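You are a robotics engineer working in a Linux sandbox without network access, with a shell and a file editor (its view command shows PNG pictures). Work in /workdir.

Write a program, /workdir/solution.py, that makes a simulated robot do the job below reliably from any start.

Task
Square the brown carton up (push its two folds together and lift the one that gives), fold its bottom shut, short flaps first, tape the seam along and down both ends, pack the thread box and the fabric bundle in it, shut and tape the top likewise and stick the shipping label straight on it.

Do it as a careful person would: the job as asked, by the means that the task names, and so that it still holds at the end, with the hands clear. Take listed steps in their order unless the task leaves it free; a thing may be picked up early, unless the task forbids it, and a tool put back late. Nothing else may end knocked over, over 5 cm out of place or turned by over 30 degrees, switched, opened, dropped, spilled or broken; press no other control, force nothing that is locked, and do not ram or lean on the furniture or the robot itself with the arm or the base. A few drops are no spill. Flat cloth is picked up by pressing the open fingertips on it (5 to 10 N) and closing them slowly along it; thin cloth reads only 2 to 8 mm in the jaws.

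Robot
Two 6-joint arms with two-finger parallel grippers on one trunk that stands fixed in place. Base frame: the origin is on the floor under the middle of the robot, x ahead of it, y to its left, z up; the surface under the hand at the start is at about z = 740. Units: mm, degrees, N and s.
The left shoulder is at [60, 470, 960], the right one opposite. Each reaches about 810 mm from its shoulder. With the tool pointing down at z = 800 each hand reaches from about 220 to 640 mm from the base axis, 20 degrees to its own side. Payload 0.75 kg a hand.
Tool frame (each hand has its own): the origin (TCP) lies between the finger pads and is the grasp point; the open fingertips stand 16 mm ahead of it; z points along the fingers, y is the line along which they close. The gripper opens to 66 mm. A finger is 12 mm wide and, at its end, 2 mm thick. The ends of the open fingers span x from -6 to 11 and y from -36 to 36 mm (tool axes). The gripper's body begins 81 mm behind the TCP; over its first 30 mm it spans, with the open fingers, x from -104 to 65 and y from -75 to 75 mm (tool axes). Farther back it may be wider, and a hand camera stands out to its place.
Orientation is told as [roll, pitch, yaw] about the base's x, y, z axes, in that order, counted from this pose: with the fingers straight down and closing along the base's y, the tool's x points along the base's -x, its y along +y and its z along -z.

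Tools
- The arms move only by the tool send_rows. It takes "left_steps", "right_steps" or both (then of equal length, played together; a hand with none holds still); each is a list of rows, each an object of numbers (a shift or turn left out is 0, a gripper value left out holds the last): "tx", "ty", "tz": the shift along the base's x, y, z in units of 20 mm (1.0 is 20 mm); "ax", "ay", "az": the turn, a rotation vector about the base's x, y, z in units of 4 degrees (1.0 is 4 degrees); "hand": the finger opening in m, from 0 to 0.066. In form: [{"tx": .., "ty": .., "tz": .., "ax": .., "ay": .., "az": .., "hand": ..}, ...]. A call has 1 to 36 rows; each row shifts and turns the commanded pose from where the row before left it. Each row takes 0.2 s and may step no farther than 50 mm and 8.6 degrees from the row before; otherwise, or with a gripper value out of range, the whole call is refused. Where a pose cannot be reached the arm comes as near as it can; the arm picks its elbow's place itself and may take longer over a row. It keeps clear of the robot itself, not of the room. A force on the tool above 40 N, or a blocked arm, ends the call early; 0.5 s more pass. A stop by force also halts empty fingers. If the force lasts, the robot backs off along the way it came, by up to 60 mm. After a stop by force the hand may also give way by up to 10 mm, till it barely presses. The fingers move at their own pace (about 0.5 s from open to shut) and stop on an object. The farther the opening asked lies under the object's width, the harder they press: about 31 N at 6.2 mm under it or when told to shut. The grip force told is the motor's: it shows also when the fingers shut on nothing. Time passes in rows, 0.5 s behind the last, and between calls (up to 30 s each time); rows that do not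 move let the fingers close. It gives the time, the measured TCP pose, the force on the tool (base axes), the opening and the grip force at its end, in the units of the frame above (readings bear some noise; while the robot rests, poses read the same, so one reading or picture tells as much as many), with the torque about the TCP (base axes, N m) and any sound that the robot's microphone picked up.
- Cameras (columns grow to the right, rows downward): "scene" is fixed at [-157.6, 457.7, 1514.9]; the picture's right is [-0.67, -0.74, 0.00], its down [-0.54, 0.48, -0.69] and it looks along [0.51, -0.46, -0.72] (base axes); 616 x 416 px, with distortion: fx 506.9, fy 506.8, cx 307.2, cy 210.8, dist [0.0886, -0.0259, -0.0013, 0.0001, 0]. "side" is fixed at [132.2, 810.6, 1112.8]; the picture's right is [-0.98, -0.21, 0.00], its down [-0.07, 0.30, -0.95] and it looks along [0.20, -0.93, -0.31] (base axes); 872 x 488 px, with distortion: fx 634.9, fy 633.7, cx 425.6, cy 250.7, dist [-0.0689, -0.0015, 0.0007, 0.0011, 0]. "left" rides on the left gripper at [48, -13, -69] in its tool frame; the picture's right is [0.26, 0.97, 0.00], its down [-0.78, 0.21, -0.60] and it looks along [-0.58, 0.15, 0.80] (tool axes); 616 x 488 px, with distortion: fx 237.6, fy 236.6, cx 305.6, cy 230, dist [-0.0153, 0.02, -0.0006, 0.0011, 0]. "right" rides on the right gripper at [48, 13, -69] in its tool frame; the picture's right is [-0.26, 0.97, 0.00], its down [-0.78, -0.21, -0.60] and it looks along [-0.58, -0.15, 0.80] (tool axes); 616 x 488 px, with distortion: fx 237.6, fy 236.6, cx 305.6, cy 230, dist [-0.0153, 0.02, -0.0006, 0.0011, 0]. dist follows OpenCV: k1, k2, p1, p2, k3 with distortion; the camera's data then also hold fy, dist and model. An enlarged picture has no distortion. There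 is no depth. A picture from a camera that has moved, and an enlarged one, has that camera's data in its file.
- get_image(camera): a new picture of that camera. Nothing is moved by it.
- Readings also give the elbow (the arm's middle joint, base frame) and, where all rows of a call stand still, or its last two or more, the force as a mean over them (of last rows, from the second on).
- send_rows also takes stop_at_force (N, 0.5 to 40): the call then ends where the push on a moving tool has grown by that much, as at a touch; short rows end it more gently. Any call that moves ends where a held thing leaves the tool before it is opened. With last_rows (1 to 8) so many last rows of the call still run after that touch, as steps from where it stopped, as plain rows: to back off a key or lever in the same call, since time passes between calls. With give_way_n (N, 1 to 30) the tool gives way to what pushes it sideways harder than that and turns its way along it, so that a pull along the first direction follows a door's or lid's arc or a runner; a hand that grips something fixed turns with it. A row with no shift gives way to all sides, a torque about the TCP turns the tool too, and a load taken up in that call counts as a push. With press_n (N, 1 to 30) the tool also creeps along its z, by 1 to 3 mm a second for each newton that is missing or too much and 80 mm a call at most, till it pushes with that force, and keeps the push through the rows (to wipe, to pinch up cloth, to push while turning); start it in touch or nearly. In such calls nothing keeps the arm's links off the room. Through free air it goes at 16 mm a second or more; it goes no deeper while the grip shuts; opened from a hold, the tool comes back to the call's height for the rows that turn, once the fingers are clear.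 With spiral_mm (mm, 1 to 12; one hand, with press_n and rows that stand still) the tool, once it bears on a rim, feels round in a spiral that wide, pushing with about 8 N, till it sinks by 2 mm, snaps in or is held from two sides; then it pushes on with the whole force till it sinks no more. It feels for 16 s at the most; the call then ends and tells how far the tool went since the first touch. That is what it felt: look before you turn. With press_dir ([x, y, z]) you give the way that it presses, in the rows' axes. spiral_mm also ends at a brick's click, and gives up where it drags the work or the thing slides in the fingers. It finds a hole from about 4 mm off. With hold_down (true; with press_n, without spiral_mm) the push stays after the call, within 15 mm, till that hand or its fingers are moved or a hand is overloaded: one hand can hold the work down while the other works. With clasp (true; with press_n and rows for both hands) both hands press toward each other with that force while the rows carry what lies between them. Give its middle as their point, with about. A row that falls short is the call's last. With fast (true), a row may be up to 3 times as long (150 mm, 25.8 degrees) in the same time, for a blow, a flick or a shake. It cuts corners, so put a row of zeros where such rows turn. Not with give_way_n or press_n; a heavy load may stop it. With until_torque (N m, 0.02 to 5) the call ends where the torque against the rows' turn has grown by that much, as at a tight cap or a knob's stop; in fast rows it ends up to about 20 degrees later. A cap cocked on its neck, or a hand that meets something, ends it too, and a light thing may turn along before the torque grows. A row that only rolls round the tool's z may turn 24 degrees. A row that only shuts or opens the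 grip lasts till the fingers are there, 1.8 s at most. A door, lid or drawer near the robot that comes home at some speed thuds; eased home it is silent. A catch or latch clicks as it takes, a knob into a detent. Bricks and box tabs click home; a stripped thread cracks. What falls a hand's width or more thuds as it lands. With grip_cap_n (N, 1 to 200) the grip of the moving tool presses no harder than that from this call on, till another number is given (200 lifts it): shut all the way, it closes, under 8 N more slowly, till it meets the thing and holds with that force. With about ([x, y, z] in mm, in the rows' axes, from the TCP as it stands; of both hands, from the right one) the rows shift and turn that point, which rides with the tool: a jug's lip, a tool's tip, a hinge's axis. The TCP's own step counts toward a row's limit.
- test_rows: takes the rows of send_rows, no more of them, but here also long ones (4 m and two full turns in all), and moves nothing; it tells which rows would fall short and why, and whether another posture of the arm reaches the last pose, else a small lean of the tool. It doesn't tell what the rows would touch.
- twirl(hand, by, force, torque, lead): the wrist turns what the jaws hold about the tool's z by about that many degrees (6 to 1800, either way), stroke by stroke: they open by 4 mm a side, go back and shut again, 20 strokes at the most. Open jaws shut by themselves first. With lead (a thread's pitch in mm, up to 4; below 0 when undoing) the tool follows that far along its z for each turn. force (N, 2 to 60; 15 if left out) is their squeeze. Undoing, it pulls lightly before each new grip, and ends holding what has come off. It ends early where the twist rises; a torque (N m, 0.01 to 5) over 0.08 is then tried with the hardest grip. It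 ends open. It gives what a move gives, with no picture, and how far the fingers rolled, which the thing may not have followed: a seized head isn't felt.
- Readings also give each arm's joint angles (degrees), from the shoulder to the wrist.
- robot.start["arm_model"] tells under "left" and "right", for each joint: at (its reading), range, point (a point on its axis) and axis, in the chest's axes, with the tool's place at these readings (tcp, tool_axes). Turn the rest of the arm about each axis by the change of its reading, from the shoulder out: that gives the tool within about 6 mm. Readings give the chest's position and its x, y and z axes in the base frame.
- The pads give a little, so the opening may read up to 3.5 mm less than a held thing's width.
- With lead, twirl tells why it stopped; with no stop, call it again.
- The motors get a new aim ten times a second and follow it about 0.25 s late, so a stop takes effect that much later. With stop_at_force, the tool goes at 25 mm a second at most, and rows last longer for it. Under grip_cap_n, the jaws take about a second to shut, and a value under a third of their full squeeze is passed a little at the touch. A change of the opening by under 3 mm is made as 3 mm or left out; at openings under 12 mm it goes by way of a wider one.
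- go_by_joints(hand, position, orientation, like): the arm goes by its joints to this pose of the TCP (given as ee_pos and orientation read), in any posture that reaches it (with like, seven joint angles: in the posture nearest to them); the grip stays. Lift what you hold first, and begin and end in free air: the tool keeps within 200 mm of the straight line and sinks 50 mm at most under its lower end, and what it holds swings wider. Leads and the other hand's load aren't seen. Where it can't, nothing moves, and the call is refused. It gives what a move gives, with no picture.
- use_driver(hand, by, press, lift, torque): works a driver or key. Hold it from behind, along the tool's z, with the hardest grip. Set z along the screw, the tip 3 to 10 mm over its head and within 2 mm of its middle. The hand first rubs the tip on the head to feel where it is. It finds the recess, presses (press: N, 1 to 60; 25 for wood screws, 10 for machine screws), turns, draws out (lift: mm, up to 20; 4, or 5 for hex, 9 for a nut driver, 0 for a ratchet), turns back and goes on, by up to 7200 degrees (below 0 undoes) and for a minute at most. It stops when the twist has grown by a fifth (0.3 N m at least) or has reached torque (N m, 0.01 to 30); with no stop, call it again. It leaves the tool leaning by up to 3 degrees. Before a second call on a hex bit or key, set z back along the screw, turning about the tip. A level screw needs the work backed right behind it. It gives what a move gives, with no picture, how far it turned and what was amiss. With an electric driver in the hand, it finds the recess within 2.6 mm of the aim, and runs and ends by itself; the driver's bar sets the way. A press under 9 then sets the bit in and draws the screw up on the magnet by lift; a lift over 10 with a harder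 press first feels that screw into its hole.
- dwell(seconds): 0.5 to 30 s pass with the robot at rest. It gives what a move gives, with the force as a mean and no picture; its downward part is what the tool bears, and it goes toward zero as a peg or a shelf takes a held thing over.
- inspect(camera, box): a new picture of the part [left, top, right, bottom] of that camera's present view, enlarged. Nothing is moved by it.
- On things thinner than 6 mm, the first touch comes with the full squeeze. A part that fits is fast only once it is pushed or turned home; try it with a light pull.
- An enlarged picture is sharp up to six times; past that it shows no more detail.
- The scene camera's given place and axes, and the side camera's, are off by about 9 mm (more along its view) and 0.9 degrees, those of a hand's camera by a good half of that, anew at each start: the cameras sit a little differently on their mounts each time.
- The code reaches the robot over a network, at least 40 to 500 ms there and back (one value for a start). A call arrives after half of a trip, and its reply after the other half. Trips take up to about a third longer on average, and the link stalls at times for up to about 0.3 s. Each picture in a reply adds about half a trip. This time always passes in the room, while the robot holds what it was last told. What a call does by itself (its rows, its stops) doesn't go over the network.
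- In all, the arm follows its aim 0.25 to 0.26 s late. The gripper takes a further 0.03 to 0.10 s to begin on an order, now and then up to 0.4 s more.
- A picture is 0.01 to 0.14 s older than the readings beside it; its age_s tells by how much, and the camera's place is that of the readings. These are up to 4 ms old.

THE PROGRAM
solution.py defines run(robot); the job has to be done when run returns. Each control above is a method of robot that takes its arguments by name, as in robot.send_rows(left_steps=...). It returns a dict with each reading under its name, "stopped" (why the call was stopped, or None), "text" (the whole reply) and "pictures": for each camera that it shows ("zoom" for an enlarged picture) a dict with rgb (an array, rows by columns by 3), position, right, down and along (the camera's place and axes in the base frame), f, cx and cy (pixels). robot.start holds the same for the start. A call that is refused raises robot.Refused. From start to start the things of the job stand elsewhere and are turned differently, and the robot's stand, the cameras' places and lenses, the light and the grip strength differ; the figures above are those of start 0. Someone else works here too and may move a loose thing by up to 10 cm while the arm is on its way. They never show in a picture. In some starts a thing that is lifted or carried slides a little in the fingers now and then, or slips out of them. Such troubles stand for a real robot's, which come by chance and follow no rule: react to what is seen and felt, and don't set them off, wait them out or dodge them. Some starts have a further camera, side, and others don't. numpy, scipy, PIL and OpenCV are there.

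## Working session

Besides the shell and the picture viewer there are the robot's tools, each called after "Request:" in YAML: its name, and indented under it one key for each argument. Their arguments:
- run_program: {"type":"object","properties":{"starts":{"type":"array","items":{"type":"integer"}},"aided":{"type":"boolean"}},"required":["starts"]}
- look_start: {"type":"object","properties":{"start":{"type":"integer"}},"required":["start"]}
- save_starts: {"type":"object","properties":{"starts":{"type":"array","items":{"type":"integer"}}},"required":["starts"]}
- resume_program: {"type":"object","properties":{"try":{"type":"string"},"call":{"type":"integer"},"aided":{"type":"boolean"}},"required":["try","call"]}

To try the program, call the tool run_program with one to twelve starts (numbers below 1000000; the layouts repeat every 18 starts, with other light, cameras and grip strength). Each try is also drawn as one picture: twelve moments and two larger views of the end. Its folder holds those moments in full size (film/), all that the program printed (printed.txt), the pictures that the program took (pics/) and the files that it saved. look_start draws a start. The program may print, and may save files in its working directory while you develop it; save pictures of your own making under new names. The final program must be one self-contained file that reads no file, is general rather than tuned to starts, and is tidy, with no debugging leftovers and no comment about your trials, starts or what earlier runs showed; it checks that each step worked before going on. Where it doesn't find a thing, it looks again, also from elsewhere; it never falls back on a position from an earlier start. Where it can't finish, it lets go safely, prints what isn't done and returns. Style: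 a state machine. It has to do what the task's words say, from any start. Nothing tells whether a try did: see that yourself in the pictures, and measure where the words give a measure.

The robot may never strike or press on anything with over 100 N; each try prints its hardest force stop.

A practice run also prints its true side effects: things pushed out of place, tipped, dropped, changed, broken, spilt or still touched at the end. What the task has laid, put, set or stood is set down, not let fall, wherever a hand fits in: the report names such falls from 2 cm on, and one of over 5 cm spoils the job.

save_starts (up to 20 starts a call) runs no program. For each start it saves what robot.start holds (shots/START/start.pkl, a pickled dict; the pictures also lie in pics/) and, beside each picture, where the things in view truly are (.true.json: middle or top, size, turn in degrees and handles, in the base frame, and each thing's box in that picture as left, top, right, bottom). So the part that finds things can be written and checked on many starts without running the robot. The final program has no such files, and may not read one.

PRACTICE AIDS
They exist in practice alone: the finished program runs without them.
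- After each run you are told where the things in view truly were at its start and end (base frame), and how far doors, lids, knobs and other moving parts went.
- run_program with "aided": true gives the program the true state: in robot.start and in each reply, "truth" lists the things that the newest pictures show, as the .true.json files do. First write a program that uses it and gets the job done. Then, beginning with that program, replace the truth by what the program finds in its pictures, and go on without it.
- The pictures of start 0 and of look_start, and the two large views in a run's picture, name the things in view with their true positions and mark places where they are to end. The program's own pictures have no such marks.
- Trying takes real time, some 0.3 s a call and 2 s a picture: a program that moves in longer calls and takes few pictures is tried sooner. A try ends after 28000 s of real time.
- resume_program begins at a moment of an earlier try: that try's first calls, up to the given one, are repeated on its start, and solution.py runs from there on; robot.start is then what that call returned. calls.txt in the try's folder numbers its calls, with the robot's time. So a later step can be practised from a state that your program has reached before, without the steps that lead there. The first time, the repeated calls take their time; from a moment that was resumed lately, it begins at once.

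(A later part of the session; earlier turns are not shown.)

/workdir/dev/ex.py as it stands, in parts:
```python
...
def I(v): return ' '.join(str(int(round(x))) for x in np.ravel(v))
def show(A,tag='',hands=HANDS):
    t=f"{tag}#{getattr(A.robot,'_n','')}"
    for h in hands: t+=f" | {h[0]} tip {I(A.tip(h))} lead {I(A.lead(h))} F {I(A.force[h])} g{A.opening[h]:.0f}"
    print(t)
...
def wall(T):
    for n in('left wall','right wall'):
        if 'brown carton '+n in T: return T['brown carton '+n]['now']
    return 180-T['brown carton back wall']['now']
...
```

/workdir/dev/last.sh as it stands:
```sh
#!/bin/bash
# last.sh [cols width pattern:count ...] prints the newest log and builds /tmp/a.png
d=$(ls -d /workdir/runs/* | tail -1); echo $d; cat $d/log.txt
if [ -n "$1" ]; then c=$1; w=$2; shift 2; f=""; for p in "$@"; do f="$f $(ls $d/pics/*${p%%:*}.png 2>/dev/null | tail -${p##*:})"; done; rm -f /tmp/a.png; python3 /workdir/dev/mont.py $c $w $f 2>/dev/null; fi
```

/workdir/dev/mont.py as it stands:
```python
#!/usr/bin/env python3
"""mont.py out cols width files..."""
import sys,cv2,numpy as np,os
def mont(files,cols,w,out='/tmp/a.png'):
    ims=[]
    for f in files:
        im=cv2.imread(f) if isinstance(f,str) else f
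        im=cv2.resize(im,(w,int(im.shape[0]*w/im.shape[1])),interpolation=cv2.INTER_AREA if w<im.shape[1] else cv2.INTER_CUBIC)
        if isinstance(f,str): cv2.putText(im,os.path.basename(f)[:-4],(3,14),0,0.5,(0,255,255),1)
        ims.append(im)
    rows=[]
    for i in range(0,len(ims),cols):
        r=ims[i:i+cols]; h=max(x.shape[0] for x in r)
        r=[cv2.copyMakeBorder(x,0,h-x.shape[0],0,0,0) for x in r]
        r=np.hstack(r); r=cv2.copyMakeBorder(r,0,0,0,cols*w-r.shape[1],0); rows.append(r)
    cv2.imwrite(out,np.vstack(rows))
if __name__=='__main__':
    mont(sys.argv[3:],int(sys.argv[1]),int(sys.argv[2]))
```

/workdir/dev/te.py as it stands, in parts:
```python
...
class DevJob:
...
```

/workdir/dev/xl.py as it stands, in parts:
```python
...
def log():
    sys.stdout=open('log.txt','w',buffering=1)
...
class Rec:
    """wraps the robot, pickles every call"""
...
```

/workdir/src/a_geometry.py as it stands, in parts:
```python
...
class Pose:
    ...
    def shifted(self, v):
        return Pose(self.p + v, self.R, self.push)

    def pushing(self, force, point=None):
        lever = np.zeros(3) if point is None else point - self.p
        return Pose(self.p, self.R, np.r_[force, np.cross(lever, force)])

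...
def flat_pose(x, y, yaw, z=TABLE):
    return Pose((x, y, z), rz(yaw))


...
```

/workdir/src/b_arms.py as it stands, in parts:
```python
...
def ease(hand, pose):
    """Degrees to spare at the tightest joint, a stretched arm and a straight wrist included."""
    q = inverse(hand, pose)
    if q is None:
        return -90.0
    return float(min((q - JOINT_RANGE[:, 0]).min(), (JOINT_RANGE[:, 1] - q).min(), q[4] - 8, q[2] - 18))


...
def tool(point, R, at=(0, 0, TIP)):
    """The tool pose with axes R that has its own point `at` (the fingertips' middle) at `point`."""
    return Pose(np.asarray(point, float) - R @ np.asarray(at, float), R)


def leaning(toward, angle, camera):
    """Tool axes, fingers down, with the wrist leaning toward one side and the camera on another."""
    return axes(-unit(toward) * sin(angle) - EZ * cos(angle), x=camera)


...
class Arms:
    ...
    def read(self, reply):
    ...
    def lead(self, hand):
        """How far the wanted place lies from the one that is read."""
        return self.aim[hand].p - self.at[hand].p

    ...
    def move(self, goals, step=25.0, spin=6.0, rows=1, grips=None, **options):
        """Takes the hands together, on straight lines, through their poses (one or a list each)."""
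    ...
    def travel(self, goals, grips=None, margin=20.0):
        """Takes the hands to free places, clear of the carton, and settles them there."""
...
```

Request:
run_program:
  starts: [11,20,43,68,81,100]
  aided: true

```text
start 11: the program ran to its end; ended at 93 s after 56 calls; force stops 1, the hardest at 40 N; side effects: mo carton left is still touched; mo carton right is still touched; picture: runs/072_start11/film.png
truly, at the start (base frame, mm): thread box middle [363.0, 278.0, 762.0], turned -160.0 degrees; brown carton inside top [473.0, 73.0, 818.0], turned -173.0 degrees; fabric bundle middle [465.0, -490.0, 759.0], turned 2.0 degrees; shipping label middle [485.0, 275.0, 815.0], turned -90.0 degrees; brown carton back top flap middle [340.0, -77.0, 751.0], turned to 0.0 degrees (shut 90.0, open 0.0); brown carton right top flap middle [309.0, -77.0, 744.0], turned to -0.0 degrees (shut 90.0, open 0.0); brown carton back wall middle [329.0, 11.0, 751.0], turned to 178.0 degrees (shut 90.0, open 0.0); brown carton front top flap middle [489.0, -59.0, 742.0], turned to 0.0 degrees (shut 90.0, open 0.0); brown carton back bottom flap middle [319.0, 99.0, 751.0], turned to 0.0 degrees (shut 90.0, open 0.0); brown carton left top flap middle [518.0, -52.0, 748.0], turned to 0.0 degrees (shut 90.0, open 0.0); label feeder middle [511.0, 275.0, 777.0], turned -90.0 degrees; brown carton right bottom flap middle [289.0, 92.0, 744.0], turned to -0.0 degrees (shut 90.0, open 0.0); brown carton left wall middle [508.0, 32.0, 748.0], turned to 2.0 degrees (shut 90.0, open 0.0); brown carton front bottom flap middle [468.0, 117.0, 742.0], turned to 0.0 degrees (shut 90.0, open 0.0); brown carton left bottom flap middle [498.0, 117.0,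 748.0], turned to 0.0 degrees (shut 90.0, open 0.0); red tape gun middle [374.0, -366.0, 769.0], turned 10.0 degrees
truly, at the end (base frame, mm): brown carton middle [377.0, 37.0, 777.0], turned -89.0 degrees; thread box middle [363.0, 278.0, 762.0], turned -160.0 degrees; brown carton inside top [332.0, 62.0, 849.0], turned -89.0 degrees; fabric bundle middle [465.0, -490.0, 759.0], turned 2.0 degrees; shipping label middle [485.0, 275.0, 815.0], turned -90.0 degrees; brown carton left wall middle [377.0, 68.0, 773.0], turned to 2.0 degrees (shut 90.0, open 0.0); brown carton right wall middle [380.0, -132.0, 840.0], turned to 2.0 degrees (shut 90.0, open 0.0); brown carton left top flap middle [461.0, 69.0, 773.0], turned to 0.0 degrees (shut 90.0, open 0.0); brown carton right top flap middle [465.0, -130.0, 840.0], turned to 0.1 degrees (shut 90.0, open 0.0); brown carton back wall middle [379.0, -101.0, 836.0], turned to 178.0 degrees (shut 90.0, open 0.0); brown carton left bottom flap middle [292.0, 66.0, 773.0], turned to -0.1 degrees (shut 90.0, open 0.0); brown carton right bottom flap middle [295.0, -133.0, 840.0], turned to 0.1 degrees (shut 90.0, open 0.0); brown carton front top flap middle [466.0, 39.0, 777.0], turned to 0.0 degrees (shut 90.0, open 0.0); brown carton back top flap middle [468.0, -99.0, 836.0], turned to 0.0 degrees (shut 90.0, open 0.0); brown carton front bottom flap middle [288.0, 36.0, 777.0], turned to 0.2 degrees (shut 90.0, open 0.0); brown carton back bottom flap middle [291.0, -102.0, 836.0], turned to 0.0 degrees (shut 90.0, open 0.0)
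truly, parts that move: brown carton back top flap turns from 90 (shut) to 0 (open) degrees: 0 at the start, 0 to 0 on the way, 0 at the end; brown carton right top flap turns from 90 (shut) to 0 (open) degrees: -0 at the start, -0 to 0.1 on the way, 0.1 at the end; brown carton back wall turns from 90 (shut) to 0 (open) degrees: 178 at the start, 178 to 178 on the way, 178 at the end; brown carton front top flap turns from 90 (shut) to 0 (open) degrees: 0 at the start, 0 to 0 on the way, 0 at the end; brown carton back bottom flap turns from 90 (shut) to 0 (open) degrees: 0 at the start, 0 to 0 on the way, 0 at the end; brown carton left top flap turns from 90 (shut) to 0 (open) degrees: 0 at the start, 0 to 0 on the way, 0 at the end; brown carton right bottom flap turns from 90 (shut) to 0 (open) degrees: -0 at the start, -0 to 0.1 on the way, 0.1 at the end; brown carton left wall turns from 90 (shut) to 0 (open) degrees: 2 at the start, 2 to 2.1 on the way, 2 at the end

start 20: the program ran to its end; ended at 56 s after 43 calls; force stops 1, the hardest at 40 N; side effects: mo carton back is still touched; mo carton left is still touched; mo carton right bottom is still touched; mo carton right is still touched; picture: runs/072_start20/film.png
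truly, at the start (base frame, mm): brown carton middle [448.0, 53.0, 742.0], turned -91.0 degrees; thread box middle [337.0, 265.0, 762.0], turned -45.0 degrees; brown carton inside top [404.0, 53.0, 818.0], turned -91.0 degrees; fabric bundle middle [489.0, -447.0, 759.0], turned 2.0 degrees; shipping label middle [485.0, 263.0, 815.0], turned -56.0 degrees; label feeder middle [507.0, 278.0, 777.0], turned -56.0 degrees; brown carton left bottom flap middle [364.0, 84.0, 748.0], turned to 0.0 degrees (shut 90.0, open 0.0); brown carton back bottom flap middle [358.0, -96.0, 751.0], turned to 0.0 degrees (shut 90.0, open 0.0); brown carton left wall middle [449.0, 83.0, 748.0], turned to 2.0 degrees (shut 90.0, open 0.0); brown carton front bottom flap middle [360.0, 54.0, 742.0], turned to 0.0 degrees (shut 90.0, open 0.0); brown carton back wall middle [447.0, -97.0, 751.0], turned to 178.0 degrees (shut 90.0, open 0.0); brown carton left top flap middle [534.0, 82.0, 748.0], turned to 0.0 degrees (shut 90.0, open 0.0); brown carton front top flap middle [537.0, 52.0, 742.0], turned to 0.0 degrees (shut 90.0, open 0.0); brown carton back top flap middle [536.0, -98.0, 751.0], turned to 0.0 degrees (shut 90.0, open 0.0); red tape gun middle [429.0, -340.0, 769.0], turned 0.0 degrees
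truly, at the end (base frame, mm): brown carton middle [390.0, 32.0, 779.0], turned -82.0 degrees; thread box middle [337.0, 265.0, 762.0], turned -45.0 degrees; fabric bundle middle [489.0, -447.0, 759.0], turned 2.0 degrees; shipping label middle [485.0, 263.0, 815.0], turned -56.0 degrees; brown carton left wall middle [386.0, 63.0, 775.0], turned to 2.1 degrees (shut 90.0, open 0.0); brown carton back wall middle [409.0, -103.0, 840.0], turned to 177.9 degrees (shut 90.0, open 0.0); brown carton left top flap middle [470.0, 74.0, 773.0], turned to 0.0 degrees (shut 90.0, open 0.0); brown carton left bottom flap middle [302.0, 52.0, 777.0], turned to 0.0 degrees (shut 90.0, open 0.0); brown carton back bottom flap middle [321.0, -115.0, 842.0], turned to 0.0 degrees (shut 90.0, open 0.0); brown carton front top flap middle [478.0, 44.0, 778.0], turned to 0.3 degrees (shut 90.0, open 0.0); brown carton front bottom flap middle [302.0, 21.0, 781.0], turned to 0.0 degrees (shut 90.0, open 0.0); brown carton back top flap middle [497.0, -92.0, 838.0], turned to 0.0 degrees (shut 90.0, open 0.0); red tape gun middle [429.0, -340.0, 769.0], turned 0.0 degrees; label feeder middle [507.0, 278.0, 777.0], turned -56.0 degrees; long border strip middle [415.0, -520.0, 750.0], turned -1.0 degrees; short border strip middle [415.0, -580.0, 750.0], turned -1.0 degrees
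truly, parts that move: brown carton left bottom flap turns from 90 (shut) to 0 (open) degrees: 0 at the start, 0 to 0 on the way, 0 at the end; brown carton back bottom flap turns from 90 (shut) to 0 (open) degrees: 0 at the start, 0 to 0 on the way, 0 at the end; brown carton left wall turns from 90 (shut) to 0 (open) degrees: 2 at the start, 2 to 2.1 on the way, 2.1 at the end; brown carton front bottom flap turns from 90 (shut) to 0 (open) degrees: 0 at the start, 0 to 0 on the way, 0 at the end; brown carton back wall turns from 90 (shut) to 0 (open) degrees: 178 at the start, 177.9 to 178 on the way, 177.9 at the end; brown carton left top flap turns from 90 (shut) to 0 (open) degrees: 0 at the start, 0 to 0 on the way, 0 at the end; brown carton front top flap turns from 90 (shut) to 0 (open) degrees: 0 at the start, 0 to 0.3 on the way, 0.3 at the end; brown carton back top flap turns from 90 (shut) to 0 (open) degrees: 0 at the start, 0 to 0 on the way, 0 at the end

start 43: the program ran to its end; ended at 47 s after 43 calls; force stops 1, the hardest at 40 N; side effects: mo carton right is still touched; mo carton left is still touched; picture: runs/072_start43/film.png
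truly, at the start (base frame, mm): brown carton middle [472.0, 78.0, 742.0], turned -89.0 degrees; thread box middle [398.0, 299.0, 762.0], turned -66.0 degrees; brown carton inside top [427.0, 77.0, 818.0], turned -89.0 degrees; fabric bundle middle [520.0, -457.0, 759.0], turned -173.0 degrees; shipping label middle [639.0, 310.0, 815.0], turned -102.0 degrees; brown carton back bottom flap middle [386.0, -74.0, 751.0], turned to 0.0 degrees (shut 90.0, open 0.0); brown carton left bottom flap middle [386.0, 106.0, 748.0], turned to 0.0 degrees (shut 90.0, open 0.0); brown carton right bottom flap middle [390.0, -104.0, 744.0], turned to -0.0 degrees (shut 90.0, open 0.0); brown carton front bottom flap middle [383.0, 76.0, 742.0], turned to 0.0 degrees (shut 90.0, open 0.0); brown carton left wall middle [471.0, 108.0, 748.0], turned to 2.0 degrees (shut 90.0, open 0.0); brown carton back wall middle [474.0, -72.0, 751.0], turned to 178.0 degrees (shut 90.0, open 0.0); brown carton right wall middle [475.0, -103.0, 744.0], turned to 2.0 degrees (shut 90.0, open 0.0); brown carton left top flap middle [556.0, 109.0, 748.0], turned to 0.0 degrees (shut 90.0, open 0.0); brown carton back top flap middle [563.0, -71.0, 751.0], turned to 0.0 degrees (shut 90.0, open 0.0); brown carton right top flap middle [560.0, -101.0, 744.0], turned to -0.0 degrees (shut 90.0, open 0.0); brown carton front top flap middle [561.0, 79.0, 742.0], turned to 0.0 degrees (shut 90.0, open 0.0)
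truly, at the end (base frame, mm): brown carton middle [437.0, 26.0, 778.0], turned -86.0 degrees; thread box middle [398.0, 299.0, 762.0], turned -66.0 degrees; brown carton inside top [392.0, 49.0, 851.0], turned -86.0 degrees; fabric bundle middle [520.0, -457.0, 759.0], turned -173.0 degrees; shipping label middle [639.0, 310.0, 815.0], turned -102.0 degrees; brown carton left wall middle [435.0, 57.0, 774.0], turned to 2.0 degrees (shut 90.0, open 0.0); brown carton right wall middle [449.0, -142.0, 841.0], turned to 2.0 degrees (shut 90.0, open 0.0); brown carton left top flap middle [520.0, 62.0, 772.0], turned to 0.0 degrees (shut 90.0, open 0.0); brown carton back wall middle [447.0, -111.0, 837.0], turned to 178.0 degrees (shut 90.0, open 0.0); brown carton left bottom flap middle [350.0, 52.0, 776.0], turned to 0.0 degrees (shut 90.0, open 0.0); brown carton right top flap middle [534.0, -136.0, 839.0], turned to 0.0 degrees (shut 90.0, open 0.0); brown carton right bottom flap middle [364.0, -147.0, 842.0], turned to 0.1 degrees (shut 90.0, open 0.0); brown carton front top flap middle [525.0, 32.0, 776.0], turned to 0.4 degrees (shut 90.0, open 0.0); brown carton front bottom flap middle [348.0, 21.0, 780.0], turned to 0.1 degrees (shut 90.0, open 0.0); brown carton back top flap middle [535.0, -106.0, 835.0], turned to 0.0 degrees (shut 90.0, open 0.0); brown carton back bottom flap middle [358.0, -117.0, 839.0], turned to 0.0 degrees (shut 90.0, open 0.0)
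truly, parts that move: brown carton back bottom flap turns from 90 (shut) to 0 (open) degrees: 0 at the start, 0 to 0 on the way, 0 at the end; brown carton left bottom flap turns from 90 (shut) to 0 (open) degrees: 0 at the start, 0 to 0 on the way, 0 at the end; brown carton right bottom flap turns from 90 (shut) to 0 (open) degrees: -0 at the start, -0 to 0.1 on the way, 0.1 at the end; brown carton front bottom flap turns from 90 (shut) to 0 (open) degrees: 0 at the start, 0 to 0.1 on the way, 0.1 at the end; brown carton left wall turns from 90 (shut) to 0 (open) degrees: 2 at the start, 2 to 2 on the way, 2 at the end; brown carton back wall turns from 90 (shut) to 0 (open) degrees: 178 at the start, 178 to 178 on the way, 178 at the end; brown carton right wall turns from 90 (shut) to 0 (open) degrees: 2 at the start, 2 to 2 on the way, 2 at the end; brown carton left top flap turns from 90 (shut) to 0 (open) degrees: 0 at the start, 0 to 0 on the way, 0 at the end

start 68: the program ran to its end; ended at 90 s after 57 calls; force stops 2, the hardest at 40 N; side effects: mo carton right is still touched; mo carton back is still touched; mo carton left is still touched; picture: runs/072_start68/film.png
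truly, at the start (base frame, mm): brown carton middle [379.0, 52.0, 742.0], turned -75.0 degrees; thread box middle [523.0, 310.0, 762.0], turned -128.0 degrees; brown carton inside top [335.0, 40.0, 818.0], turned -75.0 degrees; fabric bundle middle [493.0, -507.0, 759.0], turned 6.0 degrees; shipping label middle [662.0, 246.0, 815.0], turned -72.0 degrees; brown carton left wall middle [371.0, 81.0, 748.0], turned to 2.0 degrees (shut 90.0, open 0.0); brown carton back bottom flap middle [331.0, -116.0, 751.0], turned to 0.0 degrees (shut 90.0, open 0.0); brown carton left bottom flap middle [289.0, 59.0, 748.0], turned to 0.0 degrees (shut 90.0, open 0.0); brown carton right bottom flap middle [342.0, -144.0, 744.0], turned to -0.0 degrees (shut 90.0, open 0.0); brown carton back wall middle [417.0, -93.0, 751.0], turned to 178.0 degrees (shut 90.0, open 0.0); brown carton front bottom flap middle [293.0, 29.0, 742.0], turned to 0.0 degrees (shut 90.0, open 0.0); brown carton left top flap middle [453.0, 102.0, 748.0], turned to 0.0 degrees (shut 90.0, open 0.0); brown carton right wall middle [425.0, -123.0, 744.0], turned to 2.0 degrees (shut 90.0, open 0.0); brown carton front top flap middle [464.0, 74.0, 742.0], turned to 0.0 degrees (shut 90.0, open 0.0); brown carton back top flap middle [503.0, -71.0, 751.0], turned to 0.0 degrees (shut 90.0, open 0.0); brown carton right top flap middle [507.0, -101.0, 744.0], turned to -0.0 degrees (shut 90.0, open 0.0)
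truly, at the end (base frame, mm): brown carton middle [442.0, -44.0, 743.0], turned -91.0 degrees; thread box middle [523.0, 310.0, 762.0], turned -128.0 degrees; brown carton inside top [397.0, -45.0, 820.0], turned -91.0 degrees; fabric bundle middle [493.0, -507.0, 759.0], turned 6.0 degrees; shipping label middle [662.0, 246.0, 815.0], turned -72.0 degrees; brown carton left wall middle [445.0, 83.0, 819.0], turned to 106.5 degrees (shut 90.0, open 0.0); brown carton right wall middle [440.0, -131.0, 816.0], turned to 106.5 degrees (shut 90.0, open 0.0); brown carton back wall middle [443.0, -4.0, 892.0], turned to 73.5 degrees (shut 90.0, open 0.0); brown carton left bottom flap middle [360.0, 85.0, 819.0], turned to 0.0 degrees (shut 90.0, open 0.0); brown carton left top flap middle [529.0, 81.0, 819.0], turned to 0.0 degrees (shut 90.0, open 0.0); brown carton right bottom flap middle [355.0, -129.0, 816.0], turned to -0.0 degrees (shut 90.0, open 0.0); brown carton right top flap middle [525.0, -133.0, 816.0], turned to -0.0 degrees (shut 90.0, open 0.0); brown carton back bottom flap middle [354.0, -2.0, 892.0], turned to 0.0 degrees (shut 90.0, open 0.0); brown carton back top flap middle [531.0, -6.0, 892.0], turned to 0.0 degrees (shut 90.0, open 0.0); brown carton front bottom flap middle [353.0, -42.0, 744.0], turned to 0.1 degrees (shut 90.0, open 0.0); brown carton front top flap middle [531.0, -46.0, 744.0], turned to 1.1 degrees (shut 90.0, open 0.0)
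truly, parts that move: brown carton left wall turns from 90 (shut) to 0 (open) degrees: 2 at the start, 2 to 106.7 on the way, 106.5 at the end; brown carton back bottom flap turns from 90 (shut) to 0 (open) degrees: 0 at the start, 0 to 0 on the way, 0 at the end; brown carton left bottom flap turns from 90 (shut) to 0 (open) degrees: 0 at the start, 0 to 0 on the way, 0 at the end; brown carton right bottom flap turns from 90 (shut) to 0 (open) degrees: -0 at the start, -0 to -0 on the way, -0 at the end; brown carton back wall turns from 90 (shut) to 0 (open) degrees: 178 at the start, 73.3 to 178 on the way, 73.5 at the end; brown carton front bottom flap turns from 90 (shut) to 0 (open) degrees: 0 at the start, 0 to 0.1 on the way, 0.1 at the end; brown carton left top flap turns from 90 (shut) to 0 (open) degrees: 0 at the start, 0 to 0 on the way, 0 at the end; brown carton right wall turns from 90 (shut) to 0 (open) degrees: 2 at the start, 2 to 106.7 on the way, 106.5 at the end

start 81: the program ran to its end; ended at 48 s after 40 calls; force stops 1, the hardest at 40 N; side effects: none; picture: runs/072_start81/film.png
truly, at the start (base frame, mm): brown carton middle [390.0, 3.0, 742.0], turned -111.0 degrees; thread box middle [341.0, 289.0, 762.0], turned -83.0 degrees; brown carton inside top [348.0, 19.0, 818.0], turned -111.0 degrees; fabric bundle middle [465.0, -490.0, 759.0], turned 2.0 degrees; shipping label middle [485.0, 275.0, 815.0], turned -90.0 degrees; brown carton back wall middle [337.0, -137.0, 751.0], turned to 178.0 degrees (shut 90.0, open 0.0); brown carton right wall middle [326.0, -166.0, 744.0], turned to 2.0 degrees (shut 90.0, open 0.0); brown carton back bottom flap middle [254.0, -106.0, 751.0], turned to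 0.0 degrees (shut 90.0, open 0.0); label feeder middle [511.0, 275.0, 777.0], turned -90.0 degrees; brown carton back top flap middle [420.0, -169.0, 751.0], turned to 0.0 degrees (shut 90.0, open 0.0); brown carton right bottom flap middle [247.0, -135.0, 744.0], turned to -0.0 degrees (shut 90.0, open 0.0); brown carton right top flap middle [406.0, -196.0, 744.0], turned to -0.0 degrees (shut 90.0, open 0.0); brown carton left bottom flap middle [321.0, 61.0, 748.0], turned to 0.0 degrees (shut 90.0, open 0.0); brown carton left wall middle [401.0, 31.0, 748.0], turned to 2.0 degrees (shut 90.0, open 0.0); brown carton front bottom flap middle [307.0, 34.0, 742.0], turned to 0.0 degrees (shut 90.0, open 0.0); brown carton front top flap middle [473.0, -29.0, 742.0], turned to 0.0 degrees (shut 90.0, open 0.0)
truly, at the end (base frame, mm): brown carton middle [375.0, 23.0, 742.0], turned -89.0 degrees; thread box middle [341.0, 289.0, 762.0], turned -83.0 degrees; brown carton inside top [330.0, 23.0, 818.0], turned -89.0 degrees; fabric bundle middle [465.0, -490.0, 759.0], turned 2.0 degrees; shipping label middle [485.0, 275.0, 815.0], turned -90.0 degrees; brown carton right wall middle [377.0, -157.0, 744.0], turned to 2.0 degrees (shut 90.0, open 0.0); brown carton left wall middle [374.0, 53.0, 748.0], turned to 2.0 degrees (shut 90.0, open 0.0); red tape gun middle [374.0, -366.0, 769.0], turned 10.0 degrees; brown carton back wall middle [377.0, -127.0, 751.0], turned to 178.0 degrees (shut 90.0, open 0.0); brown carton right bottom flap middle [292.0, -158.0, 744.0], turned to 0.1 degrees (shut 90.0, open 0.0); brown carton left bottom flap middle [289.0, 52.0, 748.0], turned to 0.0 degrees (shut 90.0, open 0.0); brown carton left top flap middle [459.0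, 54.0, 748.0], turned to 0.0 degrees (shut 90.0, open 0.0); brown carton back top flap middle [466.0, -126.0, 751.0], turned to 0.0 degrees (shut 90.0, open 0.0); brown carton back bottom flap middle [288.0, -128.0, 751.0], turned to 0.0 degrees (shut 90.0, open 0.0); brown carton front bottom flap middle [286.0, 22.0, 742.0], turned to 0.1 degrees (shut 90.0, open 0.0); brown carton front top flap middle [464.0, 24.0, 742.0], turned to 0.0 degrees (shut 90.0, open 0.0)
truly, parts that move: brown carton back wall turns from 90 (shut) to 0 (open) degrees: 178 at the start, 178 to 178 on the way, 178 at the end; brown carton right wall turns from 90 (shut) to 0 (open) degrees: 2 at the start, 2 to 2 on the way, 2 at the end; brown carton back bottom flap turns from 90 (shut) to 0 (open) degrees: 0 at the start, 0 to 0 on the way, 0 at the end; brown carton back top flap turns from 90 (shut) to 0 (open) degrees: 0 at the start, 0 to 0 on the way, 0 at the end; brown carton right bottom flap turns from 90 (shut) to 0 (open) degrees: -0 at the start, -0 to 0.1 on the way, 0.1 at the end; brown carton right top flap turns from 90 (shut) to 0 (open) degrees: -0 at the start, -0 to 0.1 on the way, 0.1 at the end; brown carton left bottom flap turns from 90 (shut) to 0 (open) degrees: 0 at the start, 0 to 0 on the way, 0 at the end; brown carton left wall turns from 90 (shut) to 0 (open) degrees: 2 at the start, 2 to 2 on the way, 2 at the end

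start 100: the program ran to its end; ended at 47 s after 44 calls; force stops 1, the hardest at 40 N; side effects: mo carton right is still touched; mo carton left is still touched; picture: runs/072_start100/film.png
truly, at the start (base frame, mm): brown carton middle [445.0, 10.0, 742.0], turned -90.0 degrees; thread box middle [379.0, 229.0, 762.0], turned 172.0 degrees; brown carton inside top [400.0, 10.0, 818.0], turned -90.0 degrees; fabric bundle middle [565.0, -490.0, 759.0], turned 2.0 degrees; shipping label middle [585.0, 275.0, 815.0], turned -90.0 degrees; brown carton back bottom flap middle [356.0, -140.0, 751.0], turned to 0.0 degrees (shut 90.0, open 0.0); brown carton right bottom flap middle [360.0, -170.0, 744.0], turned to -0.0 degrees (shut 90.0, open 0.0); brown carton back wall middle [445.0, -140.0, 751.0], turned to 178.0 degrees (shut 90.0, open 0.0); brown carton left bottom flap middle [360.0, 40.0, 748.0], turned to 0.0 degrees (shut 90.0, open 0.0); brown carton right wall middle [445.0, -170.0, 744.0], turned to 2.0 degrees (shut 90.0, open 0.0); brown carton left wall middle [445.0, 40.0, 748.0], turned to 2.0 degrees (shut 90.0, open 0.0); brown carton front bottom flap middle [356.0, 10.0, 742.0], turned to 0.0 degrees (shut 90.0, open 0.0); brown carton left top flap middle [530.0, 40.0, 748.0], turned to 0.0 degrees (shut 90.0, open 0.0); brown carton back top flap middle [534.0, -140.0, 751.0], turned to 0.0 degrees (shut 90.0, open 0.0); label feeder middle [611.0, 275.0, 777.0], turned -90.0 degrees; brown carton right top flap middle [530.0, -170.0, 744.0], turned to -0.0 degrees (shut 90.0, open 0.0)
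truly, at the end (base frame, mm): brown carton middle [442.0, 43.0, 781.0], turned -90.0 degrees; thread box middle [379.0, 229.0, 762.0], turned 172.0 degrees; brown carton inside top [397.0, 71.0, 852.0], turned -90.0 degrees; fabric bundle middle [565.0, -490.0, 759.0], turned 2.0 degrees; shipping label middle [585.0, 275.0, 815.0], turned -90.0 degrees; brown carton left wall middle [442.0, 73.0, 776.0], turned to 2.0 degrees (shut 90.0, open 0.0); brown carton right wall middle [442.0, -123.0, 851.0], turned to 2.0 degrees (shut 90.0, open 0.0); brown carton left top flap middle [527.0, 73.0, 776.0], turned to 0.0 degrees (shut 90.0, open 0.0); brown carton right top flap middle [527.0, -123.0, 851.0], turned to 0.0 degrees (shut 90.0, open 0.0); brown carton back wall middle [442.0, -93.0, 846.0], turned to 178.0 degrees (shut 90.0, open 0.0); brown carton left bottom flap middle [357.0, 73.0, 776.0], turned to 0.0 degrees (shut 90.0, open 0.0); brown carton right bottom flap middle [357.0, -123.0, 851.0], turned to 0.0 degrees (shut 90.0, open 0.0); brown carton front top flap middle [531.0, 43.0, 781.0], turned to 0.0 degrees (shut 90.0, open 0.0); brown carton back top flap middle [531.0, -93.0, 846.0], turned to -0.0 degrees (shut 90.0, open 0.0); brown carton front bottom flap middle [353.0, 42.0, 781.0], turned to 0.1 degrees (shut 90.0, open 0.0); brown carton back bottom flap middle [353.0, -93.0, 846.0], turned to -0.0 degrees (shut 90.0, open 0.0)
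truly, parts that move: brown carton back bottom flap turns from 90 (shut) to 0 (open) degrees: 0 at the start, 0 to 0 on the way, -0 at the end; brown carton right bottom flap turns from 90 (shut) to 0 (open) degrees: -0 at the start, -0 to -0 on the way, 0 at the end; brown carton back wall turns from 90 (shut) to 0 (open) degrees: 178 at the start, 178 to 178 on the way, 178 at the end; brown carton left bottom flap turns from 90 (shut) to 0 (open) degrees: 0 at the start, 0 to 0 on the way, 0 at the end; brown carton right wall turns from 90 (shut) to 0 (open) degrees: 2 at the start, 2 to 2 on the way, 2 at the end; brown carton left wall turns from 90 (shut) to 0 (open) degrees: 2 at the start, 2 to 2 on the way, 2 at the end; brown carton front bottom flap turns from 90 (shut) to 0 (open) degrees: 0 at the start, 0 to 0.1 on the way, 0.1 at the end; brown carton left top flap turns from 90 (shut) to 0 (open) degrees: 0 at the start, 0 to 0 on the way, 0 at the end
```

```bash
cd /workdir; for d in runs/072*; do echo $d; grep -c . $d/log.txt; tail -7 $d/log.txt | cut -c1-200; done
```

```text
runs/072_start100
13
== snap_open # 26 t 25
   T tube 434 17 yaw 0 wall 2
down#36 | l tip 437 143 740 lead -3 0 -2 F -3 3 20 g55 | r tip 432 -261 740 lead 2 1 0 F 0 0 6 g56
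in#37 | l tip 444 132 742 lead -10 -3 -3 F 8 8 2 g56 | r tip 432 -242 740 lead 2 -4 -1 F -7 -12 6 g56
snap#38 | l tip 443 135 742 lead -9 -2 -4 F 8 6 5 g56 | r tip 436 -231 805 lead -2 3 -2 F 0 -18 -7 g56
  !! 40 ['stopped in row 8 (right hand): the force on the tool passed its limit at 40 N (the reading']
TROUBLE the walls do not rise#40 | l tip 444 145 742 lead 0 0 0 F 1 0 3 g56 | r tip 453 -204 868 lead 0 0 0 F 8 5 0 g56
runs/072_start11
17
== snap_open # 39 t 62
   T tube 373 21 yaw 0 wall 2
down#48 | l tip 372 149 739 lead 1 -1 -1 F -4 5 14 g55 | r tip 372 -257 741 lead 1 1 -1 F -1 -1 4 g56
in#49 | l tip 374 132 739 lead -1 2 -1 F -3 12 -1 g56 | r tip 373 -242 741 lead 0 0 -1 F -2 -12 1 g56
snap#50 | l tip 378 135 739 lead -5 -3 -1 F -10 22 16 g56 | r tip 375 -233 802 lead -2 5 1 F -1 -21 -6 g56
  !! 52 ['stopped in row 7 (right hand): the force on the tool passed its limit at 40 N (the reading']
TROUBLE the walls do not rise#52 | l tip 379 139 740 lead 0 0 0 F -4 3 2 g56 | r tip 391 -215 858 lead 0 0 0 F 5 2 2 g56
runs/072_start20
13
== snap_open # 26 t 30
   T tube 376 21 yaw 1 wall 2
down#35 | l tip 372 150 739 lead 1 -2 0 F -8 6 11 g56 | r tip 381 -256 742 lead 0 0 -2 F -4 0 11 g56
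in#36 | l tip 374 133 739 lead 0 0 0 F 2 7 -6 g56 | r tip 385 -249 742 lead -4 7 -2 F 1 -18 7 g56
snap#37 | l tip 376 138 738 lead -2 -4 0 F 1 10 -4 g56 | r tip 384 -237 804 lead -3 2 -1 F 0 -18 -5 g56
  !! 39 ['stopped in row 7 (right hand): the force on the tool passed its limit at 40 N (the reading']
TROUBLE the walls do not rise#39 | l tip 376 140 738 lead 0 0 0 F -1 1 1 g56 | r tip 403 -217 865 lead 0 0 0 F 7 5 1 g56
runs/072_start43
13
== snap_open # 25 t 24
   T tube 432 21 yaw 1 wall 2
down#35 | l tip 430 147 740 lead 0 0 -2 F -5 3 10 g56 | r tip 437 -256 741 lead 0 0 -1 F -6 -2 11 g56
in#36 | l tip 430 129 741 lead 0 4 -3 F -6 10 -4 g56 | r tip 440 -248 741 lead -4 7 -1 F -10 -21 11 g56
snap#37 | l tip 433 132 740 lead -2 -2 -1 F -12 20 14 g55 | r tip 439 -237 803 lead -2 3 1 F -2 -19 -6 g56
  !! 39 ['stopped in row 7 (right hand): the force on the tool passed its limit at 40 N (the reading']
TROUBLE the walls do not rise#39 | l tip 433 133 740 lead 0 0 0 F 0 1 3 g56 | r tip 457 -221 864 lead 0 0 0 F 7 4 4 g56
runs/072_start68
20
   T tube 427 15 yaw 1 wall 23
under#50 | l tip 425 141 740 lead 0 0 -1 F -3 2 9 g56 | r tip 434 -210 798 lead -1 0 0 F 2 1 4 g66
86#51 | l tip 429 34 739 lead -2 -2 -3 F 7 2 -4 g56 | r tip 442 -179 892 lead -10 13 -7 F -12 -26 20 g66
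  !! 52 ['stopped in row 5 (left hand): the force on the tool passed its limit at 40 N (the readings']
left gone#52 | l tip 416 74 743 lead 0 0 0 F -3 6 2 g56 | r tip 432 -167 873 lead 0 0 0 F 0 -2 -1 g66
  !! 53 ['stopped in row 24 (right hand): the force on the tool passed its limit at 40 N (the readin']
TROUBLE the walls do not bend#53 | l tip 441 96 742 lead 0 0 0 F 4 1 -2 g56 | r tip 439 -90 874 lead 0 0 0 F 8 5 4 g66
runs/072_start81
11
== place_flat # 19 t 25
   T tube 375 23 yaw 1 wall 2
== snap_open # 26 t 31
   T tube 375 23 yaw 1 wall 2
down#35 | l tip 373 151 744 lead -1 -1 -6 F -8 11 25 g57 | r tip 379 -256 743 lead 1 2 -3 F 6 3 13 g56
  !! 36 ['stopped in row 3 (left hand): the force on the tool passed its limit at 40 N (the readings']
TROUBLE could not reach the folds#36 | l tip 373 149 744 lead 0 0 0 F 4 -2 7 g56 | r tip 379 -254 743 lead 0 0 0 F 2 3 1 g56
```

```bash
cd /workdir
cat > solution.py <<'E'
exec(open('/workdir/dev/ex.py').read())
def run(robot):
    log(); robot=Rec(robot); job=DevJob(robot); A=job.arms; E=job.eyes
    def W():
        T=E.T(('scene',)); 
        try: return wall(T),T
        except Exception: T=E.T(('right','left')); return wall(T),T
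    L=flat_pose(432,21,1)
    def lf(lean,face): return tool((0,LEFT_FOLD,0),leaning(EY,lean,-face*EY),(6*face,0,TIP)).shifted(12*sin(lean)*EZ)
    def rf(lean,face): return tool((0,RIGHT_FOLD,0),leaning(-EY,lean,face*EY),(6*face,0,TIP)).shifted(12*sin(max(0,lean))*EZ)
    def gauge(h,g=26):
        a=np.degrees(np.arcsin((h-12*sin(7))/(g+2))); R=rz(-14)@ry(-a)@leaning(-EY,7,-EY)
        s=np.sign(R[0,1]); return tool((0,RIGHT_FOLD,h),R,(-6,s*(g/2+1),TIP))
    V=[('base',lf(18,1),rf(3,1),56),('L14',lf(14,1),rf(3,1),56),('L25',lf(25,1),rf(3,1),56),('gauge8.7',lf(18,1),gauge(8.7),26),('gauge10.5',lf(18,1),gauge(10.5),26),('L-x15',lf(15,-1),rf(3,1),56)]
    for name,l,r,g in V:
        print('--',name,[I(ease(h,L@p)) for h,p in(('left',l),('right',r))])
        y=L.R[:,1]; l,r=L@l,L@r
        A.obstacle=(L,vec(127,260,12))
        A.travel({'left':l.shifted(12*y+25*EZ),'right':r.shifted(-12*y+25*EZ)},grips={'left':56,'right':g})
        A.move({'left':l.shifted(12*y).pushing(-2*EZ),'right':r.shifted(-12*y).pushing(-2*EZ)},step=8)
        l=l.shifted(-A.lead('left')[2]*EZ); r=r.shifted(-A.lead('right')[2]*EZ)
        ok=A.move({'left':[l.pushing(-1.5*EZ),l.pushing(-6*y-1.5*EZ)],'right':[r.pushing(-1.5*EZ),r.pushing(6*y-1.5*EZ)]},step=5); show(A,'in')
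        l=l.shifted(-(A.lead('left')@y)*y); r=r.shifted(-(A.lead('right')@y)*y); out=''
        for f in(10,14,18,22,26,30):
            ok=A.move({'left':l.pushing(-0.75*f*y-2*EZ),'right':r.shifted(11*EZ).pushing(f*y)},rows=3)
            w,T=W(); out+=f' {f}:{w:.1f}(F{I(A.force["right"][1])},z{I(A.tip("right")[2])})'
            if w>3.5 or not ok: break
        print(out)
        A.move({'left':l,'right':r},rows=3); A.move({'left':l.shifted(14*y+30*EZ),'right':r.shifted(-14*y+40*EZ)})
        w,T=W()
        if 'brown carton' in T: t=T['brown carton']; L=flat_pose(*t['centre'][:2],t['yaw']+90)
        if w>2.3:
            p=L@tool((0,-170,10),A.aim['right'].R); A.move({'right':[p.shifted(35*EZ),p.shifted(3*EZ)]},step=20); A.move({'right':p.shifted(-3*EZ).pushing(-4*EZ)}); A.move({'right':p.shifted(40*EZ)})
        print('   rest',w,'->',W()[0],I(L.p[:2]),I(L.yaw))
E
```

```text
(no output)
```

Request:
resume_program:
  try: "072_start43"
  call: 25
  aided: true

```text
start 43: the program ran to its end; ended at 146 s after 113 calls; force stops 0; side effects: none; picture: runs/073_start43/film.png
truly, at the start (base frame, mm): brown carton middle [472.0, 78.0, 742.0], turned -89.0 degrees; thread box middle [398.0, 299.0, 762.0], turned -66.0 degrees; brown carton inside top [427.0, 77.0, 818.0], turned -89.0 degrees; fabric bundle middle [520.0, -457.0, 759.0], turned -173.0 degrees; shipping label middle [639.0, 310.0, 815.0], turned -102.0 degrees; brown carton back bottom flap middle [386.0, -74.0, 751.0], turned to 0.0 degrees (shut 90.0, open 0.0); brown carton left bottom flap middle [386.0, 106.0, 748.0], turned to 0.0 degrees (shut 90.0, open 0.0); brown carton right bottom flap middle [390.0, -104.0, 744.0], turned to -0.0 degrees (shut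 90.0, open 0.0); brown carton front bottom flap middle [383.0, 76.0, 742.0], turned to 0.0 degrees (shut 90.0, open 0.0); brown carton left wall middle [471.0, 108.0, 748.0], turned to 2.0 degrees (shut 90.0, open 0.0); brown carton back wall middle [474.0, -72.0, 751.0], turned to 178.0 degrees (shut 90.0, open 0.0); brown carton right wall middle [475.0, -103.0, 744.0], turned to 2.0 degrees (shut 90.0, open 0.0); brown carton left top flap middle [556.0, 109.0, 748.0], turned to 0.0 degrees (shut 90.0, open 0.0); brown carton back top flap middle [563.0, -71.0, 751.0], turned to 0.0 degrees (shut 90.0, open 0.0); brown carton right top flap middle [560.0, -101.0, 744.0], turned to -0.0 degrees (shut 90.0, open 0.0); brown carton front top flap middle [561.0, 79.0, 742.0], turned to 0.0 degrees (shut 90.0, open 0.0)
truly, at the end (base frame, mm): brown carton middle [428.0, 93.0, 742.0], turned -89.0 degrees; thread box middle [400.0, 301.0, 762.0], turned -63.0 degrees; brown carton inside top [383.0, 93.0, 818.0], turned -89.0 degrees; fabric bundle middle [520.0, -457.0, 759.0], turned -173.0 degrees; shipping label middle [639.0, 310.0, 815.0], turned -102.0 degrees; brown carton left wall middle [428.0, 123.0, 748.0], turned to 2.0 degrees (shut 90.0, open 0.0); brown carton right wall middle [430.0, -87.0, 744.0], turned to 2.0 degrees (shut 90.0, open 0.0); brown carton left bottom flap middle [343.0, 122.0, 748.0], turned to -0.2 degrees (shut 90.0, open 0.0); brown carton left top flap middle [512.0, 124.0, 749.0], turned to -0.4 degrees (shut 90.0, open 0.0); brown carton back wall middle [430.0, -57.0, 751.0], turned to 178.0 degrees (shut 90.0, open 0.0); brown carton right top flap middle [515.0, -86.0, 744.0], turned to 0.2 degrees (shut 90.0, open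 0.0); brown carton right bottom flap middle [345.0, -88.0, 744.0], turned to 0.1 degrees (shut 90.0, open 0.0); brown carton front bottom flap middle [339.0, 92.0, 742.0], turned to 0.5 degrees (shut 90.0, open 0.0); brown carton front top flap middle [517.0, 94.0, 742.0], turned to 0.6 degrees (shut 90.0, open 0.0); brown carton back top flap middle [519.0, -56.0, 751.0], turned to 0.1 degrees (shut 90.0, open 0.0); brown carton back bottom flap middle [341.0, -58.0, 751.0], turned to 0.1 degrees (shut 90.0, open 0.0)
truly, parts that move: brown carton back bottom flap turns from 90 (shut) to 0 (open) degrees: 0 at the start, 0 to 0.1 on the way, 0.1 at the end; brown carton left bottom flap turns from 90 (shut) to 0 (open) degrees: 0 at the start, -0.3 to 0 on the way, -0.2 at the end; brown carton right bottom flap turns from 90 (shut) to 0 (open) degrees: -0 at the start, -0 to 0.1 on the way, 0.1 at the end; brown carton front bottom flap turns from 90 (shut) to 0 (open) degrees: 0 at the start, 0 to 0.6 on the way, 0.5 at the end; brown carton left wall turns from 90 (shut) to 0 (open) degrees: 2 at the start, 2 to 5.7 on the way, 2 at the end; brown carton back wall turns from 90 (shut) to 0 (open) degrees: 178 at the start, 174.3 to 178 on the way, 178 at the end; brown carton right wall turns from 90 (shut) to 0 (open) degrees: 2 at the start, 2 to 5.7 on the way, 2 at the end; brown carton left top flap turns from 90 (shut) to 0 (open) degrees: 0 at the start, -0.4 to 0 on the way, -0.4 at the end
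```

```bash
cd /workdir; dev/last.sh
```

```text
/workdir/runs/073_start43
aim restored 0.8
-- base ['30', '34']
in#4 | l tip 432 132 743 lead -1 1 -2 F 7 0 -3 g56 | r tip 439 -243 741 lead -3 1 0 F -2 -10 7 g56
 10:2.0(F-6,z751) 14:2.0(F0,z757) 18:2.0(F-1,z758) 22:2.0(F0,z760) 26:2.0(F-2,z762) 30:2.0(F0,z763)
   rest 2.0 -> 2.0 430 42 0
-- L14 ['31', '34']
in#24 | l tip 432 157 740 lead -2 -2 0 F -14 22 10 g56 | r tip 432 -220 740 lead -2 -1 0 F -5 -12 7 g56
 10:2.0(F-10,z751) 14:2.0(F-17,z752) 18:2.0(F-24,z752) 22:2.0(F-21,z753) 26:2.0(F-25,z753) 30:2.0(F-29,z754)
   rest 2.0 -> 2.0 431 44 0
-- L25 ['27', '33']
in#43 | l tip 437 160 740 lead -6 -4 0 F -10 19 12 g56 | r tip 430 -215 741 lead 1 -4 -1 F -4 -9 7 g56
 10:2.0(F-10,z750) 14:2.0(F-13,z752) 18:2.0(F-19,z754) 22:2.0(F4,z763) 26:2.0(F0,z764) 30:2.0(F-1,z766)
   rest 2.0 -> 2.0 430 87 -1
-- gauge8.7 ['29', '20']
in#63 | l tip 429 200 740 lead 3 0 1 F -10 16 7 g56 | r tip 412 -173 746 lead -1 1 0 F 2 -10 -4 g26
 10:2.0(F-12,z754) 14:2.0(F-18,z755) 18:2.0(F-20,z756) 22:2.0(F-23,z757) 26:2.0(F-32,z757) 30:2.0(F-33,z757)
   rest 2.0 -> 2.0 429 90 0
-- gauge10.5 ['28', '19']
in#83 | l tip 429 201 740 lead 0 2 0 F -8 14 7 g56 | r tip 417 -171 748 lead -2 1 -1 F -2 -9 -3 g26
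 10:2.0(F-8,z755) 14:2.0(F-15,z756) 18:5.7(F-14,z757)
   rest 2.0 -> 2.0 427 87 1
-- L-x15 ['28', '30']
in#97 | l tip 425 199 742 lead 0 0 0 F -4 11 6 g56 | r tip 431 -171 741 lead 1 -5 0 F -6 -10 3 g56
 10:2.0(F-14,z751) 14:2.0(F-14,z752) 18:2.0(F-19,z753) 22:2.1(F-21,z753) 26:2.1(F-27,z754) 30:2.1(F-34,z754)
   rest 2.0 -> 2.0 428 93 1
```

```bash
cd /workdir; cat > solution.py <<'E'
exec(open('/workdir/dev/ex.py').read())
def run(robot):
    log(); robot=Rec(robot); job=DevJob(robot); A=job.arms; E=job.eyes
    def W():
        T=E.T(('right',)); 
        try: return wall(T),T
        except Exception: T=E.T(('scene','left')); return wall(T),T
    L=flat_pose(432,21,1)
    def lf(lean,face): return tool((0,LEFT_FOLD,0),leaning(EY,lean,-face*EY),(4*face,0,TIP)).shifted(8*sin(lean)*EZ)
    def rf(lean,face): return tool((0,RIGHT_FOLD,0),leaning(-EY,lean,face*EY),(4*face,0,TIP)).shifted(8*sin(max(0,lean))*EZ)
    def gauge(h,g=20):
        a=np.degrees(np.arcsin((h-8*sin(14))/(g+2))); R=rz(-20)@ry(-a)@leaning(-EY,14,-EY)
        s=np.sign(R[0,1]); return tool((0,RIGHT_FOLD,h),R,(-4,s*(g/2+1),TIP))
    V=[('L18',lf(18,1),rf(3,1),56),('L24',lf(24,1),rf(3,1),56),('L-18',lf(18,-1),rf(3,1),56),('L-24',lf(24,-1),rf(3,1),56)]+[(f'L-18 g{h}',lf(18,-1),gauge(h),20) for h in(7,9,11)]
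    for name,l,r,g in V:
        print('--',name,[I(ease(h,L@p)) for h,p in(('left',l),('right',r))])
        y=L.R[:,1]; l,r=(L@l).shifted(8*y),L@r
        A.obstacle=(L,vec(127,260,12))
        A.travel({'left':l.shifted(25*EZ),'right':r.shifted(-12*y+25*EZ)},grips={'left':56,'right':g})
        A.move({'left':l.shifted(-4*EZ).pushing(-2*EZ),'right':r.shifted(-12*y-4*EZ).pushing(-2*EZ)},step=8); show(A,'down')
        l=l.shifted((-4-min(0,A.lead('left')[2]))*EZ); r=r.shifted((-4-min(0,A.lead('right')[2]))*EZ)
        ok=A.move({'left':[l.pushing(-9*EZ),l.pushing(-3*y-9*EZ)],'right':[r.shifted(8*y).pushing(-2*EZ),r.shifted(10*y).pushing(6*y-2*EZ)]},step=5); show(A,'in')
        r=r.shifted((10-A.lead('right')@y)*y); out=''
        if name in('L-18','L-18 g9'):
            robot.inspect(camera='left' if g>30 else 'right',box=[200,130,420,270])
        for f in(9,13,17,22,28):
            ok=A.move({'left':l.pushing(-0.7*f*y-9*EZ),'right':r.shifted(13*EZ).pushing(f*y)},rows=3)
            w,T=W(); out+=f' {f}:{w:.1f}(F{I(A.force["right"][1])},z{I(A.tip("right")[2])},lz{A.tip("left")[2]:.1f})'
            if w>3.5 or not ok: break
        print(out)
        A.move({'left':l,'right':r},rows=3); A.move({'left':l.shifted(14*y+30*EZ),'right':r.shifted(-14*y+40*EZ)})
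        p=L@tool((0,-80,10),rf(20,1).R).shifted(12*y); A.move({'right':[p.shifted(45*EZ),p.shifted(3*EZ)]},step=30,grips={'right':56}); A.move({'right':[p.pushing(-5*EZ),p.shifted(-13*y).pushing(-5*EZ),p.shifted(-13*y+40*EZ)]},step=12)
        T=E.T(('scene',))
        if 'brown carton' in T: t=T['brown carton']; L=flat_pose(*t['centre'][:2],t['yaw']+90)
        print('   at',I(L.p[:2]),I(L.yaw))
E
```

```text
(no output)
```

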